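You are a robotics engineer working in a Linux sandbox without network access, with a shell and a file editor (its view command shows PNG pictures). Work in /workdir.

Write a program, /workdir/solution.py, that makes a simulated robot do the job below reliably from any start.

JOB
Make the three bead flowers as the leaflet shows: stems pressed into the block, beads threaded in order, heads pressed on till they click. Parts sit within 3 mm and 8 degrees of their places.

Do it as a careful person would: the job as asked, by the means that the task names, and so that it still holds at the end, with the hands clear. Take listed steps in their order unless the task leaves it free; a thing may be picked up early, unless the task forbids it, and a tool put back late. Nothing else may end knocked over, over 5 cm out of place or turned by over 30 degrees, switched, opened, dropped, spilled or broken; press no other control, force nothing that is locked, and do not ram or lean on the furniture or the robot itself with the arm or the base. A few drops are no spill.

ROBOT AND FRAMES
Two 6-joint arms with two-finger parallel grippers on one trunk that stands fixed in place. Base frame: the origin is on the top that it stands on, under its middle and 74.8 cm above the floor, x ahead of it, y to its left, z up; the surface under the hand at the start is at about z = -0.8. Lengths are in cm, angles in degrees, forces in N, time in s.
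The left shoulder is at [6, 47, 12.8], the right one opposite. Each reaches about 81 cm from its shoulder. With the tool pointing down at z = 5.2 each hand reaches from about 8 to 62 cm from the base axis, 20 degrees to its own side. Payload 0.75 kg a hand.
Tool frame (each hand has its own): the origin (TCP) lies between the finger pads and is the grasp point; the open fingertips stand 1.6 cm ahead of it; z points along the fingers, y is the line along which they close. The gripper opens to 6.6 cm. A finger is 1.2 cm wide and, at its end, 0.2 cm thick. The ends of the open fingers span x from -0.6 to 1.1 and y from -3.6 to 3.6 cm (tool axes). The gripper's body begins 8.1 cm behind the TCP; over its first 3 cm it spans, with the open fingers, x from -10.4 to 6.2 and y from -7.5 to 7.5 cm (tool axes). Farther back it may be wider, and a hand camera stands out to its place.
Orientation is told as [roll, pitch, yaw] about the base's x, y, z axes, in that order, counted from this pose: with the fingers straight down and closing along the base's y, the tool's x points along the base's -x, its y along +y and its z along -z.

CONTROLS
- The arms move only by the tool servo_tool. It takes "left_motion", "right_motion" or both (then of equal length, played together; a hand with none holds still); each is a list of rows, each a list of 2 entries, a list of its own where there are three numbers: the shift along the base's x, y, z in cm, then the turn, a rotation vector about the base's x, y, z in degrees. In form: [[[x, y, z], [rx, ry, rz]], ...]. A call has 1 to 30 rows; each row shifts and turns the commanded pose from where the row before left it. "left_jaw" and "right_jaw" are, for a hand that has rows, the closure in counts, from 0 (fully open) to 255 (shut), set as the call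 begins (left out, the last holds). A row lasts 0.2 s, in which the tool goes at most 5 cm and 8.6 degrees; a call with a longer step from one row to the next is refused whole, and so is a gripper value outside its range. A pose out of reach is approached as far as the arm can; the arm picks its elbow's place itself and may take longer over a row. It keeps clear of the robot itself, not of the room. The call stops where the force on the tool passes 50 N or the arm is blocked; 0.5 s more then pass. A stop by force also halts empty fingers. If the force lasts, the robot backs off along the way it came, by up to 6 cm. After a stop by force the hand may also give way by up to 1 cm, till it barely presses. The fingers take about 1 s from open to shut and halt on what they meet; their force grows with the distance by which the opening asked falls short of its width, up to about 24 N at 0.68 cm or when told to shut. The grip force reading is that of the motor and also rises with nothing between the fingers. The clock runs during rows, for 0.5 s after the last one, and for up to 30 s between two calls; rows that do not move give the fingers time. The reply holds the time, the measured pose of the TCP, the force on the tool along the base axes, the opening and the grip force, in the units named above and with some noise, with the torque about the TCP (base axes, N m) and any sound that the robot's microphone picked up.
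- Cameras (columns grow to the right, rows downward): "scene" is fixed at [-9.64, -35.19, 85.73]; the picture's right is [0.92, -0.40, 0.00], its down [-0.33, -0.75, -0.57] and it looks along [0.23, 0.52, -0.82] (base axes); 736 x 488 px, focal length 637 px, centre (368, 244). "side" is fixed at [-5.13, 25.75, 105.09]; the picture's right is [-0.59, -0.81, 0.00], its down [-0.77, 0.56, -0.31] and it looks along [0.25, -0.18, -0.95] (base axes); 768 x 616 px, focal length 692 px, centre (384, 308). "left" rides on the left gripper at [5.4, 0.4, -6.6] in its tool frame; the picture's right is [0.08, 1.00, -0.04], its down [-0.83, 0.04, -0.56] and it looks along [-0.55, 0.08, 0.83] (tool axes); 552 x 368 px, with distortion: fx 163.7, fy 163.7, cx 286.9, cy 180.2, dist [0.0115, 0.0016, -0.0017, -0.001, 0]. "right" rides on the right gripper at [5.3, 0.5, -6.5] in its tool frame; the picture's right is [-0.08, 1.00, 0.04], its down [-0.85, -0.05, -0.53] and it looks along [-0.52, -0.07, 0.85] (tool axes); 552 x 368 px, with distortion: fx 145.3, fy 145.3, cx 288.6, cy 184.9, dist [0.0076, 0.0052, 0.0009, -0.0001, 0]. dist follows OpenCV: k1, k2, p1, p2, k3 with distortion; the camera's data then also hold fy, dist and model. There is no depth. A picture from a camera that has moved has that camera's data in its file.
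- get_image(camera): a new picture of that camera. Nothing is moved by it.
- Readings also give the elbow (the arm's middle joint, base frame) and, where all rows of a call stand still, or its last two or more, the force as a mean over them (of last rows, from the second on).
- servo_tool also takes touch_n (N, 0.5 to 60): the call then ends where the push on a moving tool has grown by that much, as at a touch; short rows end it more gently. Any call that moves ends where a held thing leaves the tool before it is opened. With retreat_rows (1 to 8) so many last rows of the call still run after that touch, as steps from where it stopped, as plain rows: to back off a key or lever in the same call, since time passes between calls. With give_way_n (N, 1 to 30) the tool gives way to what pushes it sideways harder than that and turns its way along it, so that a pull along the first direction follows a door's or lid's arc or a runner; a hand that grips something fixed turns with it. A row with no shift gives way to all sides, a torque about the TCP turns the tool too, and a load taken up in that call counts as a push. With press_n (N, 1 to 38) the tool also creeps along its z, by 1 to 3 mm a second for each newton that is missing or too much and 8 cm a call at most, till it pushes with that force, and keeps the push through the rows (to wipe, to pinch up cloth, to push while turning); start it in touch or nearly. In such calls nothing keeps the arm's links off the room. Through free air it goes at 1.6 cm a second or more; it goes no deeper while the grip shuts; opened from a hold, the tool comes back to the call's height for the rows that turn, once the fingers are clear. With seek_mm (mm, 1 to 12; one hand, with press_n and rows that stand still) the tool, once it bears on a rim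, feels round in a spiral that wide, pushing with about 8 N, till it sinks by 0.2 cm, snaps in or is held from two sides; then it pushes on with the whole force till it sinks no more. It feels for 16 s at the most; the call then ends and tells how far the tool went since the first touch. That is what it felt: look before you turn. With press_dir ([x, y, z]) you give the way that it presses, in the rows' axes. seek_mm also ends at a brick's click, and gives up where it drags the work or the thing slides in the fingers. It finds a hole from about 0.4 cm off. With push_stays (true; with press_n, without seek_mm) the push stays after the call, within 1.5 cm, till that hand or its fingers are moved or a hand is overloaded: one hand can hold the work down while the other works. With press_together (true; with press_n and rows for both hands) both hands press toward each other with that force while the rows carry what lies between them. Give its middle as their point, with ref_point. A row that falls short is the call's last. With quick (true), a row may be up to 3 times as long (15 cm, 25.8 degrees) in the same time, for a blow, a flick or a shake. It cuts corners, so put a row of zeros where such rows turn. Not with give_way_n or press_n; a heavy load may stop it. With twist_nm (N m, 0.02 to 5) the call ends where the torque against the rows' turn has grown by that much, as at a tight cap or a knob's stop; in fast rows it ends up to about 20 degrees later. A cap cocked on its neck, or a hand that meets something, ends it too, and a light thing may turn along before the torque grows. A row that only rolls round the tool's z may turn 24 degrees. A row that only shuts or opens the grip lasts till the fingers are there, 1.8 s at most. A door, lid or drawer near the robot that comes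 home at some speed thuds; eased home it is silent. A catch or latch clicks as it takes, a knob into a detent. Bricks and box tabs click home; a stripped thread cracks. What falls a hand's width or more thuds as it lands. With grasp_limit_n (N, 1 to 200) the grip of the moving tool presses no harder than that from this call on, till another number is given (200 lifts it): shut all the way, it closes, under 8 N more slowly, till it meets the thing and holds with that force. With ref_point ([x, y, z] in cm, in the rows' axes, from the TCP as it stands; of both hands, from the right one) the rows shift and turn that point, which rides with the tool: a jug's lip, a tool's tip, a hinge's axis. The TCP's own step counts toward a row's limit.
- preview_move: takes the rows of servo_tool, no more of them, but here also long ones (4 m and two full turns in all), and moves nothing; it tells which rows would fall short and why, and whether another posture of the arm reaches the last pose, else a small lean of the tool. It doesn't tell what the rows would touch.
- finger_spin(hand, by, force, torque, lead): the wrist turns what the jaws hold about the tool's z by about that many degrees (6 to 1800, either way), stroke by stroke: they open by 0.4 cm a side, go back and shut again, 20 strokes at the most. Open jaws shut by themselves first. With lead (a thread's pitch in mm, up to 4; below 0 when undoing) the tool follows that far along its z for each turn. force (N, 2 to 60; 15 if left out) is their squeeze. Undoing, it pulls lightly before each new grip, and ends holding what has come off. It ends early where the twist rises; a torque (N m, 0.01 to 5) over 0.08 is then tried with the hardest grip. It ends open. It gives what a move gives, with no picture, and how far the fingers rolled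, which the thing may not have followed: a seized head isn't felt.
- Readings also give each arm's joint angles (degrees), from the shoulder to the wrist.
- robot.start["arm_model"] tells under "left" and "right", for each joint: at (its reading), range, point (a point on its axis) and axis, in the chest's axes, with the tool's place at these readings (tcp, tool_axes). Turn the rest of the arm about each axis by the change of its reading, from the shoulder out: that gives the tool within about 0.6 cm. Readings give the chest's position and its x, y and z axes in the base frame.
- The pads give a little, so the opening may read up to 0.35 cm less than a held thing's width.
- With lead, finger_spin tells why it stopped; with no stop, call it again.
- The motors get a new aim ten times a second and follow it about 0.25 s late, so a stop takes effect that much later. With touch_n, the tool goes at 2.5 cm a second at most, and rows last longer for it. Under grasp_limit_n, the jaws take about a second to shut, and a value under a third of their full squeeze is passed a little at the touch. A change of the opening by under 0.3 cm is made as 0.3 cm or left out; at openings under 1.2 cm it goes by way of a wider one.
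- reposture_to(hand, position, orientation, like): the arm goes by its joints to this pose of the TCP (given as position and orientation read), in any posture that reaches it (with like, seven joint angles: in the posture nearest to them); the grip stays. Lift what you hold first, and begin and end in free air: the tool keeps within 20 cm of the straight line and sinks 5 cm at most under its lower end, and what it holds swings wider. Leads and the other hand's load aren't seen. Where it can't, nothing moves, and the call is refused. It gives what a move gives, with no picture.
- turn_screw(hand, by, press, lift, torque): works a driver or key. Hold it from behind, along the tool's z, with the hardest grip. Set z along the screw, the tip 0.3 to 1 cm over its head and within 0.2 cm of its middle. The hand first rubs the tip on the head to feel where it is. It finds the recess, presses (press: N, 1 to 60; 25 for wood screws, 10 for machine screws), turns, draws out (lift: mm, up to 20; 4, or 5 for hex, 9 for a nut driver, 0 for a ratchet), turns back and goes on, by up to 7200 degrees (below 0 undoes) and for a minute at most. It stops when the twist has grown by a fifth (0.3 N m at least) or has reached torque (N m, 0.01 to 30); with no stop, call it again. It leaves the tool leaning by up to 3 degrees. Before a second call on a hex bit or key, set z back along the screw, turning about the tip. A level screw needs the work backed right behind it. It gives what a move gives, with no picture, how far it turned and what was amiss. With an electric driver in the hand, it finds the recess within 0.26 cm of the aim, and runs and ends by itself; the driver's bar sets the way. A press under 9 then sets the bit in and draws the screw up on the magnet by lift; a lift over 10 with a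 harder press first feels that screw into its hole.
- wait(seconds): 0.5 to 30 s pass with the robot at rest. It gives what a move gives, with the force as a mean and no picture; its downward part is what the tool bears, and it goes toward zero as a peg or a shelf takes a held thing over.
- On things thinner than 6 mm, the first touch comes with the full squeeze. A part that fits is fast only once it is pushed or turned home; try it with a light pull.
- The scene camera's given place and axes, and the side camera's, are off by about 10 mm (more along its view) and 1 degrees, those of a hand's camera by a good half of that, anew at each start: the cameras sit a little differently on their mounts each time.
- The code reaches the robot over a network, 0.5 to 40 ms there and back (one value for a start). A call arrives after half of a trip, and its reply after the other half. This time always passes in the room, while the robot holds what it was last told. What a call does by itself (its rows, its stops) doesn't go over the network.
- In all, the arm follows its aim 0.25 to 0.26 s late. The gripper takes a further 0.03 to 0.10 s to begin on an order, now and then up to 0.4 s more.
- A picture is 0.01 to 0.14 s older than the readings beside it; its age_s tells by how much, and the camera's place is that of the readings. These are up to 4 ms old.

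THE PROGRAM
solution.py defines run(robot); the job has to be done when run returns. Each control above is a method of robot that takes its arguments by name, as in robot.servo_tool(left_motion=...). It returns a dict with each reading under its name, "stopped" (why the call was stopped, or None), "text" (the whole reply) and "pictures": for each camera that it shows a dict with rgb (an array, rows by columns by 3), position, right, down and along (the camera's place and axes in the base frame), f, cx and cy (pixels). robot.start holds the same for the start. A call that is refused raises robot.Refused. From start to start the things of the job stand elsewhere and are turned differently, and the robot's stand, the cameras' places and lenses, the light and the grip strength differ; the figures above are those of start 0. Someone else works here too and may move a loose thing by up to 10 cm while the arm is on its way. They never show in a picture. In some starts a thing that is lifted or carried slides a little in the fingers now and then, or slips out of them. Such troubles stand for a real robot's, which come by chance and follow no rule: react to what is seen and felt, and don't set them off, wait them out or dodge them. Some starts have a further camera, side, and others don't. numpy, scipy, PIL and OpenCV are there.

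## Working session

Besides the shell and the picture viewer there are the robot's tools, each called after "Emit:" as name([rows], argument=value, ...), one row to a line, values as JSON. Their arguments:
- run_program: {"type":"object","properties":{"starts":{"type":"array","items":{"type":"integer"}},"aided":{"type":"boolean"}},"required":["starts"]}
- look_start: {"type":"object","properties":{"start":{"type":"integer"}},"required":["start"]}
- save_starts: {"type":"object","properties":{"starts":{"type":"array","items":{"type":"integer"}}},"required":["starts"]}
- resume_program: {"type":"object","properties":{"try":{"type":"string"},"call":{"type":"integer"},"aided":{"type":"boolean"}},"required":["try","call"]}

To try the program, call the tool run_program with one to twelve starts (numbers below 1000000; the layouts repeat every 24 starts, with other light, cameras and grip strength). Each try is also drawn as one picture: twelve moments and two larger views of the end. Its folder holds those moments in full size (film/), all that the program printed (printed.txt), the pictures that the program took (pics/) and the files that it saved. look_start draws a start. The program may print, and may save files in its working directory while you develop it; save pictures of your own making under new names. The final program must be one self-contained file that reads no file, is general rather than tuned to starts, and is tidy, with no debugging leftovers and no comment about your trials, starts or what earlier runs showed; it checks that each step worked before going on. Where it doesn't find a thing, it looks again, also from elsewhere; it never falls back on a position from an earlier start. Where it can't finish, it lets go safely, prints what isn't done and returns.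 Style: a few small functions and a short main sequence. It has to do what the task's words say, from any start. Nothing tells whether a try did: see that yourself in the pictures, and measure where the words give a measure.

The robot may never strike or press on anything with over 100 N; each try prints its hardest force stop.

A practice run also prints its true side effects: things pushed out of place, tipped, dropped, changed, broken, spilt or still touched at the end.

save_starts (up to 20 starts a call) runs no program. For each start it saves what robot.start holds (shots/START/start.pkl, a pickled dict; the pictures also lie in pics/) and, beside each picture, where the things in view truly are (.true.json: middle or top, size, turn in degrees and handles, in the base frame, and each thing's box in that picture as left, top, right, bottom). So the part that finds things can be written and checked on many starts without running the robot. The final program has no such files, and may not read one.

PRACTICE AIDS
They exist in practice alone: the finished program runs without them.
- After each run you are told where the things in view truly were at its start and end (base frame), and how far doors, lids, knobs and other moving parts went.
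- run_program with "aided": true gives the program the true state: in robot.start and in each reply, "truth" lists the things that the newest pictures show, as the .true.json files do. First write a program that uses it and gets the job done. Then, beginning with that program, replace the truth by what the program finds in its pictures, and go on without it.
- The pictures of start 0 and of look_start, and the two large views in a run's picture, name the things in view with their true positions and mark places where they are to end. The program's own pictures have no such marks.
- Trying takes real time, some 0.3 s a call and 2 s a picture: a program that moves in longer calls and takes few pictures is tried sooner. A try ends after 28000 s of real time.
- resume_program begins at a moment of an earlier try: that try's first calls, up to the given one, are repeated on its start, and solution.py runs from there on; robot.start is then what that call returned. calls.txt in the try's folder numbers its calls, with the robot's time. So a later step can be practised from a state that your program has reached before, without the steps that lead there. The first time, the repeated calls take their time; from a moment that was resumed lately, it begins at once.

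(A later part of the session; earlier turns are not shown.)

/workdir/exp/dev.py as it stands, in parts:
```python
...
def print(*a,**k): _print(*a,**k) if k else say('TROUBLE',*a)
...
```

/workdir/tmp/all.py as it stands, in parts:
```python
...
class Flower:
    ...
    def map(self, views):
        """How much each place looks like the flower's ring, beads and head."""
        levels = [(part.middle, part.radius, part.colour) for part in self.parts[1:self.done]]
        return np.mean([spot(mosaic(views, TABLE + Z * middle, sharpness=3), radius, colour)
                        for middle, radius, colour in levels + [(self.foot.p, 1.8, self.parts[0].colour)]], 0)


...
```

Emit:
run_program(starts=[290,291,292,293,294,295,296,297,298,299,300,301])

```text
start 290: the program ran to its end; ended at 1167 s after 1156 calls; force stops 0; side effects: none; picture: runs/049_start290/film.png
truly, at the start (base frame, cm): flower block middle [29.8, 7.4, 1.2], turned 86.0 degrees; round bead middle [48.0, 35.5, 0.7], turned 52.0 degrees; disc bead middle [28.9, 23.5, 0.2], turned -7.0 degrees; round bead middle [30.6, -21.9, 0.7], turned 121.0 degrees; cube bead middle [38.8, 23.1, 0.6], turned 108.0 degrees; round bead middle [30.4, -11.5, 0.7], turned -14.0 degrees; barrel bead middle [16.7, 21.7, 0.9], turned -62.0 degrees; disc bead middle [21.3, 26.8, 0.2], turned 8.0 degrees; round bead middle [12.1, 11.6, 0.7], turned -12.0 degrees; barrel bead middle [8.4, 0.5, 0.9], turned -136.0 degrees; round bead middle [21.7, 13.3, 0.7], turned 90.0 degrees; cube bead middle [37.9, 13.2, 0.6], turned -154.0 degrees; round bead middle [12.8, -14.5, 0.7], turned 177.0 degrees; short stem middle [28.1, 45.8, 4.9], turned 124.0 degrees; forget-me-not head middle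 [40.0, 3.2, 1.1], turned 86.0 degrees; long stem middle [40.5, 42.9, 7.3], turned -103.0 degrees
truly, at the end (base frame, cm): flower block middle [29.7, 7.5, 1.2], turned 86.0 degrees; round bead middle [29.3, 0.3, 4.0], turned 13.0 degrees; disc bead middle [29.3, 0.2, 5.7], turned -41.0 degrees; round bead middle [29.3, 0.2, 7.4], turned 131.0 degrees; cube bead middle [29.7, 7.4, 3.9], turned 125.0 degrees; round bead middle [29.8, 7.5, 6.1], turned -35.0 degrees; barrel bead middle [29.8, 7.4, 8.5], turned -66.0 degrees; disc bead middle [29.8, 7.4, 10.5], turned 8.0 degrees; round bead middle [29.7, 7.5, 12.2], turned -5.0 degrees; barrel bead middle [30.2, 14.7, 4.2], turned -34.0 degrees; round bead middle [30.2, 14.7, 6.7], turned -116.0 degrees; cube bead middle [30.2, 14.7, 8.8], turned 131.0 degrees; round bead middle [30.3, 14.7, 10.9], turned -142.0 degrees; forget-me-not head middle [29.2, 0.2, 10.3], turned 58.0 degrees; long stem middle [29.7, 7.5, 7.7], turned -164.0 degrees; tulip head middle [29.7, 7.5, 16.0], turned 137.0 degrees
Trouble with the white head: stopped in row 6 (left hand): the held thing left the tool; the commanded pose is now the measured one
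The three flowers are made.

start 291: the program ran to its end; ended at 996 s after 998 calls; force stops 0; side effects: none; picture: runs/049_start291/film.png
truly, at the start (base frame, cm): flower block middle [36.2, 21.4, 0.9], turned 168.0 degrees; round bead middle [40.3, 40.3, 0.3], turned 8.0 degrees; disc bead middle [18.4, 3.7, -0.2], turned -74.0 degrees; round bead middle [46.2, -1.4, 0.3], turned 96.0 degrees; cube bead middle [37.3, -7.8, 0.2], turned 119.0 degrees; round bead middle [26.2, 11.4, 0.3], turned 149.0 degrees; barrel bead middle [10.8, -5.4, 0.5], turned 93.0 degrees; disc bead middle [18.2, 60.7, -0.2], turned -39.0 degrees; round bead middle [23.9, 40.8, 0.3], turned 11.0 degrees; barrel bead middle [7.5, 29.3, 0.5], turned 154.0 degrees; round bead middle [17.2, 13.1, 0.3], turned 142.0 degrees; cube bead middle [38.7, 12.4, 0.2], turned 10.0 degrees; round bead middle [30.9, 33.0, 0.3], turned -64.0 degrees; short stem middle [29.8, 55.5, 4.6], turned -80.0 degrees; forget-me-not head middle [36.4, 47.1, 0.7], turned -136.0 degrees; long stem middle [41.2, 61.9, 7.1], turned -60.0 degrees
truly, at the end (base frame, cm): flower block middle [36.0, 20.9, 0.9], turned 168.0 degrees; round bead middle [43.4, 19.4, 3.7], turned -26.0 degrees; disc bead middle [36.0, 20.8, 10.4], turned -30.0 degrees; round bead middle [28.7, 22.5, 6.5], turned 93.0 degrees; cube bead middle [28.8, 22.4, 8.6], turned 123.0 degrees; round bead middle [28.7, 22.5, 10.8], turned 161.0 degrees; barrel bead middle [36.0, 20.8, 8.3], turned 118.0 degrees; disc bead middle [43.3, 19.3, 5.4], turned -120.0 degrees; round bead middle [36.0, 20.8, 12.1], turned 67.0 degrees; barrel bead middle [28.7, 22.5, 4.0], turned -180.0 degrees; round bead middle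 [43.4, 19.3, 7.2], turned 180.0 degrees; cube bead middle [36.0, 20.9, 3.6], turned 53.0 degrees; round bead middle [36.0, 20.8, 5.8], turned -156.0 degrees; forget-me-not head middle [43.4, 19.3, 10.2], turned -162.0 degrees; long stem middle [36.0, 20.9, 7.5], turned -61.0 degrees; tulip head middle [36.0, 20.9, 16.0], turned -50.0 degrees
Trouble with the white bead: the fingers have no good hold of the white bead
The three flowers are made.

start 292: the program ran to its end; ended at 1040 s after 1008 calls; force stops 0; side effects: none; picture: runs/049_start292/film.png
truly, at the start (base frame, cm): flower block middle [24.2, 11.1, 1.2], turned 1.0 degrees; round bead middle [36.3, 55.5, 0.7], turned 165.0 degrees; disc bead middle [38.0, 1.9, 0.3], turned 169.0 degrees; round bead middle [30.8, -7.2, 0.7], turned -48.0 degrees; cube bead middle [40.8, 39.8, 0.7], turned 3.0 degrees; round bead middle [32.2, -1.8, 0.7], turned -133.0 degrees; barrel bead middle [26.9, -9.4, 1.0], turned 45.0 degrees; disc bead middle [26.2, 47.8, 0.3], turned -108.0 degrees; round bead middle [57.3, 49.1, 0.7], turned 83.0 degrees; barrel bead middle [22.1, 34.7, 1.0], turned -83.0 degrees; round bead middle [42.8, 11.3, 0.7], turned 4.0 degrees; cube bead middle [47.6, 38.3, 0.7], turned -33.0 degrees; round bead middle [44.0, -12.4, 0.7], turned -134.0 degrees; short stem middle [35.3, 48.5, 4.7], turned 34.0 degrees; forget-me-not head middle [34.1, -13.5, 1.1], turned -19.0 degrees; long stem middle [46.5, 45.4, 7.0], turned -105.0 degrees
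truly, at the end (base frame, cm): flower block middle [24.2, 11.0, 1.2], turned 1.0 degrees; round bead middle [17.3, 10.9, 3.8], turned -162.0 degrees; disc bead middle [24.3, 11.1, 10.0], turned -163.0 degrees; round bead middle [31.2, 11.2, 6.4], turned 18.0 degrees; cube bead middle [31.0, 11.2, 8.4], turned 33.0 degrees; round bead middle [24.2, 11.1, 5.8], turned -118.0 degrees; barrel bead middle [24.3, 11.1, 8.1], turned 42.0 degrees; disc bead middle [17.3, 10.8, 5.5], turned 149.0 degrees; round bead middle [24.2, 11.0, 11.6], turned 16.0 degrees; barrel bead middle [31.1, 11.2, 4.1], turned -93.0 degrees; round bead middle [17.4, 10.8, 7.1], turned 1.0 degrees; cube bead middle [24.2, 11.0, 3.8], turned -144.0 degrees; round bead middle [31.1, 11.3, 10.4], turned -149.0 degrees; short stem middle [17.3, 10.9, 5.1], turned -39.0 degrees; forget-me-not head middle [17.3, 10.9, 9.8], turned 140.0 degrees; long stem middle [24.2, 11.0, 7.4], turned -163.0 degrees
Trouble with the green bead: the green bead is no longer where it was
The three flowers are made.

start 293: the program ran to its end; ended at 874 s after 885 calls; force stops 0; side effects: none; picture: runs/049_start293/film.png
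truly, at the start (base frame, cm): flower block middle [27.0, 21.3, 1.1], turned -88.0 degrees; round bead middle [33.6, 3.7, 0.6], turned -115.0 degrees; disc bead middle [20.0, 35.6, 0.1], turned 165.0 degrees; round bead middle [36.0, 28.7, 0.6], turned 138.0 degrees; cube bead middle [21.1, 5.3, 0.5], turned 97.0 degrees; round bead middle [40.6, 28.8, 0.6], turned 37.0 degrees; barrel bead middle [10.3, 32.1, 0.8], turned -6.0 degrees; disc bead middle [52.9, 50.6, 0.1], turned 87.0 degrees; round bead middle [25.7, 38.0, 0.6], turned -5.0 degrees; barrel bead middle [35.4, 15.4, 0.8], turned -159.0 degrees; round bead middle [9.1, 15.8, 0.6], turned 141.0 degrees; cube bead middle [9.4, -12.4, 0.5], turned -174.0 degrees; round bead middle [41.8, 3.5, 0.6], turned 114.0 degrees; short stem middle [29.8, 57.8, 4.8], turned 89.0 degrees; forget-me-not head middle [42.5, 11.8, 1.0], turned 98.0 degrees; long stem middle [35.8, 60.1, 7.2], turned -68.0 degrees
truly, at the end (base frame, cm): flower block middle [27.1, 21.0, 1.1], turned -87.0 degrees; round bead middle [27.4, 13.8, 10.8], turned -117.0 degrees; disc bead middle [26.8, 28.2, 5.6], turned 108.0 degrees; round bead middle [26.8, 28.2, 7.3], turned 126.0 degrees; cube bead middle [27.1, 21.1, 3.8], turned 130.0 degrees; round bead middle [26.8, 28.2, 3.9], turned 26.0 degrees; barrel bead middle [27.1, 21.0, 8.4], turned 88.0 degrees; disc bead middle [27.0, 21.0, 10.3], turned -96.0 degrees; round bead middle [27.1, 21.0, 12.0], turned -8.0 degrees; barrel bead middle [27.3, 13.8, 4.1], turned 152.0 degrees; round bead middle [27.5, 13.8, 6.6], turned -171.0 degrees; cube bead middle [27.5, 13.8, 8.7], turned -141.0 degrees; round bead middle [27.0, 21.0, 5.9], turned 115.0 degrees; short stem middle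 [26.8, 28.2, 5.2], turned 68.0 degrees; forget-me-not head middle [26.8, 28.2, 10.2], turned 175.0 degrees; long stem middle [27.1, 21.0, 7.6], turned -62.0 degrees
The three flowers are made.

start 294: the program ran to its end; ended at 1090 s after 1074 calls; force stops 0; side effects: none; picture: runs/049_start294/film.png
truly, at the start (base frame, cm): flower block middle [29.5, 16.5, 1.3], turned 162.0 degrees; round bead middle [56.2, 38.2, 0.7], turned -53.0 degrees; disc bead middle [11.9, 1.0, 0.3], turned 31.0 degrees; round bead middle [27.0, 42.1, 0.7], turned -93.0 degrees; cube bead middle [31.3, -15.0, 0.7], turned 156.0 degrees; round bead middle [35.9, -6.4, 0.7], turned 144.0 degrees; barrel bead middle [11.1, 35.0, 1.0], turned 50.0 degrees; disc bead middle [19.8, 32.8, 0.3], turned -178.0 degrees; round bead middle [19.0, -7.5, 0.7], turned -146.0 degrees; barrel bead middle [26.1, 1.8, 1.0], turned -36.0 degrees; round bead middle [10.5, -4.1, 0.7], turned -2.0 degrees; cube bead middle [42.7, -12.7, 0.7], turned 79.0 degrees; round bead middle [34.2, -10.9, 0.7], turned -171.0 degrees; short stem middle [31.4, 54.6, 5.0], turned 105.0 degrees; forget-me-not head middle [43.7, 27.2, 1.2], turned -10.0 degrees; long stem middle [37.2, 52.6, 7.5], turned -108.0 degrees
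truly, at the end (base frame, cm): flower block middle [29.4, 16.4, 1.3], turned 162.0 degrees; round bead middle [29.4, 16.3, 6.2], turned -160.0 degrees; disc bead middle [29.5, 16.4, 10.7], turned 16.0 degrees; round bead middle [36.4, 14.1, 7.6], turned -132.0 degrees; cube bead middle [29.5, 16.3, 4.1], turned 119.0 degrees; round bead middle [22.4, 18.7, 11.2], turned 144.0 degrees; barrel bead middle [29.4, 16.4, 8.7], turned 57.0 degrees; disc bead middle [36.4, 14.1, 5.8], turned -153.0 degrees; round bead middle [29.4, 16.3, 12.4], turned -124.0 degrees; barrel bead middle [22.4, 18.6, 4.4], turned 10.0 degrees; round bead middle [22.4, 18.7, 6.9], turned 3.0 degrees; cube bead middle [22.5, 18.6, 9.0], turned -150.0 degrees; round bead middle [36.4, 14.1, 4.1], turned -88.0 degrees; short stem middle [36.5, 14.1, 5.5], turned 125.0 degrees; forget-me-not head middle [36.5, 14.1, 10.5], turned -29.0 degrees; long stem middle [29.4, 16.4, 7.9], turned -106.0 degrees
Trouble with the teal bead: the teal bead is no longer where it was
The three flowers are made.

start 295: the program ran to its end; ended at 1011 s after 988 calls; force stops 0; side effects: none; picture: runs/049_start295/film.png
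truly, at the start (base frame, cm): flower block middle [33.6, 4.7, 0.9], turned -12.0 degrees; round bead middle [40.9, -4.4, 0.4], turned 43.0 degrees; disc bead middle [17.1, 21.4, 0.0], turned 73.0 degrees; round bead middle [35.1, -11.8, 0.4], turned 132.0 degrees; cube bead middle [39.1, 20.7, 0.4], turned -10.0 degrees; round bead middle [21.7, 28.2, 0.4], turned 18.0 degrees; barrel bead middle [29.3, -17.0, 0.7], turned 20.0 degrees; disc bead middle [50.7, 46.1, 0.0], turned 52.0 degrees; round bead middle [30.2, -7.9, 0.4], turned 141.0 degrees; barrel bead middle [18.6, 8.2, 0.7], turned 37.0 degrees; round bead middle [27.1, -4.8, 0.4], turned -129.0 degrees; cube bead middle [38.4, -19.6, 0.4], turned -128.0 degrees; round bead middle [26.0, 17.7, 0.4], turned 8.0 degrees; short stem middle [43.3, 34.6, 4.3], turned 89.0 degrees; forget-me-not head middle [53.3, -22.3, 0.8], turned -50.0 degrees; long stem middle [54.5, 34.9, 6.5], turned -88.0 degrees
truly, at the end (base frame, cm): flower block middle [33.4, 4.7, 0.9], turned -12.0 degrees; round bead middle [27.0, 6.0, 3.4], turned 67.0 degrees; disc bead middle [33.4, 4.7, 9.3], turned 73.0 degrees; round bead middle [26.9, 6.0, 6.5], turned 143.0 degrees; cube bead middle [39.9, 3.3, 7.8], turned -42.0 degrees; round bead middle [33.4, 4.7, 5.3], turned 21.0 degrees; barrel bead middle [33.4, 4.8, 7.5], turned 44.0 degrees; disc bead middle [26.9, 6.0, 5.0], turned 75.0 degrees; round bead middle [33.4, 4.7, 10.9], turned 146.0 degrees; barrel bead middle [39.9, 3.3, 3.7], turned 82.0 degrees; round bead middle [39.9, 3.4, 5.9], turned -126.0 degrees; cube bead middle [33.4, 4.7, 3.4], turned -125.0 degrees; round bead middle [39.9, 3.3, 9.8], turned 7.0 degrees; short stem middle [26.9, 6.1, 4.7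], turned 52.0 degrees; forget-me-not head middle [26.9, 6.1, 9.2], turned -47.0 degrees; long stem middle [33.4, 4.7, 6.8], turned -129.0 degrees
Trouble with the pink bead: the pink bead is no longer where it was
The three flowers are made.

start 296: the program ran to its end; ended at 1032 s after 1020 calls; force stops 0; side effects: none; picture: runs/049_start296/film.png
truly, at the start (base frame, cm): flower block middle [27.0, 20.6, 1.4], turned 166.0 degrees; round bead middle [21.5, 11.3, 0.8], turned 34.0 degrees; disc bead middle [34.4, -11.7, 0.3], turned 23.0 degrees; round bead middle [48.7, 38.2, 0.8], turned 70.0 degrees; cube bead middle [50.1, 27.4, 0.8], turned 70.0 degrees; round bead middle [26.1, 6.4, 0.8], turned -100.0 degrees; barrel bead middle [26.9, 11.4, 1.1], turned 0.0 degrees; disc bead middle [37.6, 33.2, 0.3], turned -108.0 degrees; round bead middle [26.7, 29.1, 0.8], turned -39.0 degrees; barrel bead middle [43.7, 11.0, 1.1], turned -122.0 degrees; round bead middle [34.1, -7.1, 0.8], turned 117.0 degrees; cube bead middle [15.2, 8.9, 0.8], turned -6.0 degrees; round bead middle [32.5, -3.2, 0.8], turned -111.0 degrees; short stem middle [49.1, 46.6, 5.2], turned -58.0 degrees; forget-me-not head middle [44.1, 1.7, 1.3], turned -154.0 degrees; long stem middle [55.2, 44.8, 7.7], turned -106.0 degrees
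truly, at the end (base frame, cm): flower block middle [27.3, 20.3, 1.4], turned 167.0 degrees; round bead middle [27.3, 20.3, 6.4], turned 30.0 degrees; disc bead middle [34.6, 18.5, 6.0], turned 66.0 degrees; round bead middle [20.0, 22.0, 7.1], turned -89.0 degrees; cube bead middle [27.3, 20.3, 4.2], turned 47.0 degrees; round bead middle [20.0, 22.0, 11.5], turned -75.0 degrees; barrel bead middle [27.3, 20.3, 8.9], turned 66.0 degrees; disc bead middle [27.3, 20.3, 11.0], turned -125.0 degrees; round bead middle [27.2, 20.2, 12.7], turned -163.0 degrees; barrel bead middle [20.0, 22.0, 4.5], turned -116.0 degrees; round bead middle [34.6, 18.5, 7.8], turned 133.0 degrees; cube bead middle [20.0, 22.0, 9.3], turned 27.0 degrees; round bead middle [34.6, 18.5, 4.3], turned 3.0 degrees; short stem middle [34.6, 18.5, 5.7], turned -120.0 degrees; forget-me-not head middle [34.6, 18.5, 10.8], turned -133.0 degrees; long stem middle [27.3, 20.3, 8.1], turned -165.0 degrees
Trouble with the green bead: the green bead is no longer where it was
The three flowers are made.

start 297: the program ran to its end; ended at 864 s after 880 calls; force stops 0; side effects: none; picture: runs/049_start297/film.png
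truly, at the start (base frame, cm): flower block middle [18.7, 21.6, 1.0], turned -106.0 degrees; round bead middle [34.7, 20.9, 0.4], turned 147.0 degrees; disc bead middle [31.1, 11.9, -0.1], turned 31.0 degrees; round bead middle [48.4, 53.9, 0.4], turned -104.0 degrees; cube bead middle [8.2, 10.7, 0.3], turned -99.0 degrees; round bead middle [31.3, 6.3, 0.4], turned 1.0 degrees; barrel bead middle [43.9, 37.5, 0.6], turned 174.0 degrees; disc bead middle [25.9, 40.5, -0.1], turned -17.0 degrees; round bead middle [42.6, 17.2, 0.4], turned -24.0 degrees; barrel bead middle [49.6, 12.5, 0.6], turned -150.0 degrees; round bead middle [54.3, 52.0, 0.4], turned -59.0 degrees; cube bead middle [36.5, 1.2, 0.3], turned 167.0 degrees; round bead middle [29.7, -5.7, 0.4], turned 85.0 degrees; short stem middle [21.7, 55.5, 4.8], turned 94.0 degrees; forget-me-not head middle [28.3, 47.6, 0.8], turned -152.0 degrees; long stem middle [33.8, 60.7, 7.3], turned -66.0 degrees
truly, at the end (base frame, cm): flower block middle [18.6, 21.7, 1.0], turned -107.0 degrees; round bead middle [16.4, 14.4, 11.0], turned 134.0 degrees; disc bead middle [20.8, 28.9, 5.6], turned 12.0 degrees; round bead middle [20.8, 28.9, 7.4], turned -171.0 degrees; cube bead middle [16.3, 14.4, 8.8], turned 19.0 degrees; round bead middle [18.5, 21.7, 6.0], turned 10.0 degrees; barrel bead middle [18.5, 21.7, 8.5], turned 145.0 degrees; disc bead middle [18.5, 21.7, 10.6], turned -133.0 degrees; round bead middle [18.5, 21.7, 12.3], turned 11.0 degrees; barrel bead middle [16.4, 14.5, 4.1], turned -169.0 degrees; round bead middle [16.4, 14.4, 6.6], turned 168.0 degrees; cube bead middle [18.5, 21.7, 3.8], turned 124.0 degrees; round bead middle [20.8, 28.9, 3.8], turned 77.0 degrees; short stem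 middle [20.8, 28.9, 5.2], turned 16.0 degrees; forget-me-not head middle [20.8, 28.9, 10.4], turned 159.0 degrees; long stem middle [18.6, 21.7, 7.7], turned -84.0 degrees
The three flowers are made.

start 298: the program ran to its end; ended at 1019 s after 1001 calls; force stops 0; side effects: none; picture: runs/049_start298/film.png
truly, at the start (base frame, cm): flower block middle [32.9, 19.2, 1.1], turned -106.0 degrees; round bead middle [44.8, 15.5, 0.5], turned -51.0 degrees; disc bead middle [25.1, -12.9, 0.1], turned 160.0 degrees; round bead middle [18.4, 33.0, 0.5], turned 78.0 degrees; cube bead middle [41.9, -12.0, 0.5], turned 25.0 degrees; round bead middle [14.0, 8.8, 0.5], turned 103.0 degrees; barrel bead middle [8.8, -7.5, 0.8], turned 163.0 degrees; disc bead middle [44.2, 31.0, 0.1], turned 87.0 degrees; round bead middle [44.6, 8.4, 0.5], turned -163.0 degrees; barrel bead middle [36.7, -0.6, 0.8], turned -104.0 degrees; round bead middle [19.0, 22.7, 0.5], turned -178.0 degrees; cube bead middle [36.9, 54.0, 0.5], turned -177.0 degrees; round bead middle [26.8, 0.2, 0.5], turned 89.0 degrees; short stem middle [36.0, 45.7, 4.5], turned 4.0 degrees; forget-me-not head middle [33.2, 35.1, 0.9], turned -102.0 degrees; long stem middle [41.4, 44.1, 6.7], turned -105.0 degrees
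truly, at the end (base frame, cm): flower block middle [33.0, 19.0, 1.1], turned -107.0 degrees; round bead middle [35.0, 25.5, 3.6], turned -54.0 degrees; disc bead middle [35.1, 25.4, 5.2], turned -154.0 degrees; round bead middle [31.0, 12.5, 6.2], turned 70.0 degrees; cube bead middle [32.9, 19.0, 3.6], turned 36.0 degrees; round bead middle [31.0, 12.5, 10.1], turned 109.0 degrees; barrel bead middle [33.0, 19.0, 7.8], turned -164.0 degrees; disc bead middle [33.0, 18.9, 9.7], turned 110.0 degrees; round bead middle [33.0, 18.9, 11.3], turned -167.0 degrees; barrel bead middle [31.0, 12.5, 3.9], turned -106.0 degrees; round bead middle [35.0, 25.4, 6.8], turned -144.0 degrees; cube bead middle [31.0, 12.5, 8.1], turned -177.0 degrees; round bead middle [33.0, 19.0, 5.6], turned 61.0 degrees; short stem middle [35.0, 25.4, 4.9], turned 1.0 degrees; forget-me-not head middle [35.0, 25.4, 9.5], turned -129.0 degrees; long stem middle [33.0, 19.0, 7.1], turned -145.0 degrees
Trouble with the green bead: the fingers have no good hold of the green bead
The three flowers are made.

start 299: the program ran to its end; ended at 883 s after 907 calls; force stops 0; side effects: none; picture: runs/049_start299/film.png
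truly, at the start (base frame, cm): flower block middle [29.1, 20.8, 1.1], turned -83.0 degrees; round bead middle [32.0, 3.1, 0.5], turned -142.0 degrees; disc bead middle [24.9, -11.6, 0.0], turned -150.0 degrees; round bead middle [25.8, 37.7, 0.5], turned -47.0 degrees; cube bead middle [53.3, -0.5, 0.5], turned 36.0 degrees; round bead middle [14.9, 13.5, 0.5], turned -40.0 degrees; barrel bead middle [15.8, -12.5, 0.8], turned 4.0 degrees; disc bead middle [32.5, 57.6, 0.0], turned -5.0 degrees; round bead middle [14.6, 23.6, 0.5], turned 22.0 degrees; barrel bead middle [38.5, 39.1, 0.8], turned -107.0 degrees; round bead middle [40.7, 28.0, 0.5], turned -132.0 degrees; cube bead middle [37.0, 19.2, 0.5], turned -30.0 degrees; round bead middle [26.2, -0.3, 0.5], turned 158.0 degrees; short stem middle [36.2, 48.0, 4.7], turned 31.0 degrees; forget-me-not head middle [20.8, 3.0, 0.9], turned 141.0 degrees; long stem middle [47.6, 53.0, 7.1], turned -66.0 degrees
truly, at the end (base frame, cm): flower block middle [29.3, 20.5, 1.1], turned -84.0 degrees; round bead middle [30.0, 13.4, 10.6], turned -137.0 degrees; disc bead middle [29.3, 20.5, 10.2], turned -124.0 degrees; round bead middle [28.5, 27.6, 7.1], turned -55.0 degrees; cube bead middle [30.1, 13.4, 8.5], turned 81.0 degrees; round bead middle [28.5, 27.6, 3.8], turned -8.0 degrees; barrel bead middle [29.3, 20.5, 8.2], turned -6.0 degrees; disc bead middle [28.5, 27.6, 5.5], turned -13.0 degrees; round bead middle [29.3, 20.5, 11.9], turned 46.0 degrees; barrel bead middle [30.1, 13.4, 4.0], turned -86.0 degrees; round bead middle [30.1, 13.4, 6.4], turned -126.0 degrees; cube bead middle [29.3, 20.5, 3.7], turned -55.0 degrees; round bead middle [29.3, 20.5, 5.8], turned 160.0 degrees; short stem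 middle [28.5, 27.6, 5.1], turned 3.0 degrees; forget-me-not head middle [28.5, 27.6, 10.0], turned 147.0 degrees; long stem middle [29.3, 20.5, 7.5], turned -112.0 degrees
The three flowers are made.

start 300: the program ran to its end; ended at 951 s after 943 calls; force stops 0; side effects: none; picture: runs/049_start300/film.png
truly, at the start (base frame, cm): flower block middle [29.4, 23.2, 0.8], turned -97.0 degrees; round bead middle [32.6, 3.7, 0.2], turned 27.0 degrees; disc bead middle [38.0, 1.7, -0.3], turned 87.0 degrees; round bead middle [15.8, 0.5, 0.2], turned 30.0 degrees; cube bead middle [15.4, 10.4, 0.2], turned 0.0 degrees; round bead middle [24.9, 39.1, 0.2], turned 148.0 degrees; barrel bead middle [42.8, 21.9, 0.5], turned 86.0 degrees; disc bead middle [37.2, 37.3, -0.3], turned -170.0 degrees; round bead middle [45.1, 4.5, 0.2], turned 119.0 degrees; barrel bead middle [40.1, 19.2, 0.5], turned 46.0 degrees; round bead middle [31.4, 40.8, 0.2], turned 109.0 degrees; cube bead middle [28.3, 56.0, 0.2], turned -60.0 degrees; round bead middle [15.9, 24.5, 0.2], turned -17.0 degrees; short stem middle [41.7, 53.8, 4.5], turned 163.0 degrees; forget-me-not head middle [49.4, -7.1, 0.6], turned -40.0 degrees; long stem middle [53.4, 58.2, 7.0], turned -69.0 degrees
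truly, at the end (base frame, cm): flower block middle [29.2, 23.1, 0.8], turned -98.0 degrees; round bead middle [30.2, 30.4, 3.6], turned -27.0 degrees; disc bead middle [30.2, 30.5, 5.3], turned 117.0 degrees; round bead middle [28.1, 15.8, 6.4], turned 57.0 degrees; cube bead middle [28.2, 15.8, 8.5], turned 31.0 degrees; round bead middle [29.2, 23.1, 5.7], turned 98.0 degrees; barrel bead middle [29.2, 23.2, 8.2], turned 61.0 degrees; disc bead middle [29.2, 23.2, 10.2], turned 130.0 degrees; round bead middle [29.2, 23.1, 12.0], turned 137.0 degrees; barrel bead middle [28.2, 15.8, 3.9], turned -32.0 degrees; round bead middle [30.2, 30.4, 7.1], turned 111.0 degrees; cube bead middle [29.2, 23.1, 3.6], turned -138.0 degrees; round bead middle [28.2, 15.8, 10.7], turned -19.0 degrees; forget-me-not head middle [30.2, 30.5, 10.1], turned -9.0 degrees; long stem middle [29.2, 23.1, 7.4], turned -126.0 degrees; tulip head middle [29.2, 23.1, 15.8], turned -34.0 degrees
The three flowers are made.

start 301: the program ran to its end; ended at 892 s after 926 calls; force stops 0; side effects: none; picture: runs/049_start301/film.png
truly, at the start (base frame, cm): flower block middle [21.4, 24.1, 0.6], turned 174.0 degrees; round bead middle [19.2, 42.9, 0.1], turned -39.0 degrees; disc bead middle [42.5, 15.6, -0.4], turned -68.0 degrees; round bead middle [36.9, 34.9, 0.1], turned 109.0 degrees; cube bead middle [14.8, -0.8, 0.0], turned 121.0 degrees; round bead middle [21.2, 9.1, 0.1], turned 67.0 degrees; barrel bead middle [28.5, 9.5, 0.3], turned -89.0 degrees; disc bead middle [19.2, 35.5, -0.4], turned 165.0 degrees; round bead middle [20.7, 5.2, 0.1], turned 19.0 degrees; barrel bead middle [22.9, 52.6, 0.3], turned 165.0 degrees; round bead middle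 [24.2, 40.6, 0.1], turned 57.0 degrees; cube bead middle [23.0, -6.0, 0.0], turned 49.0 degrees; round bead middle [35.5, 5.6, 0.1], turned -65.0 degrees; short stem middle [40.0, 49.2, 4.1], turned -99.0 degrees; forget-me-not head middle [27.7, 32.2, 0.5], turned -92.0 degrees; long stem middle [45.4, 50.9, 6.4], turned -72.0 degrees
truly, at the end (base frame, cm): flower block middle [21.6, 23.8, 0.6], turned 175.0 degrees; round bead middle [28.4, 23.1, 3.2], turned -62.0 degrees; disc bead middle [28.5, 23.1, 4.8], turned 29.0 degrees; round bead middle [28.4, 23.1, 6.4], turned 116.0 degrees; cube bead middle [14.6, 24.3, 7.8], turned 96.0 degrees; round bead middle [21.6, 23.7, 5.2], turned 109.0 degrees; barrel bead middle [21.6, 23.7, 7.5], turned -65.0 degrees; disc bead middle [21.6, 23.7, 9.4], turned 89.0 degrees; round bead middle [21.5, 23.7, 11.0], turned 38.0 degrees; barrel bead middle [14.7, 24.4, 3.5], turned 63.0 degrees; round bead middle [14.7, 24.3, 5.8], turned 49.0 degrees; cube bead middle [21.6, 23.7, 3.2], turned 56.0 degrees; round bead middle [14.7, 24.4, 9.8], turned -67.0 degrees; short stem middle [28.4, 23.1, 4.5], turned -141.0 degrees; forget-me-not head middle [28.4, 23.1, 9.2], turned 160.0 degrees; long stem middle [21.6, 23.8, 6.8], turned -134.0 degrees
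The three flowers are made.
```

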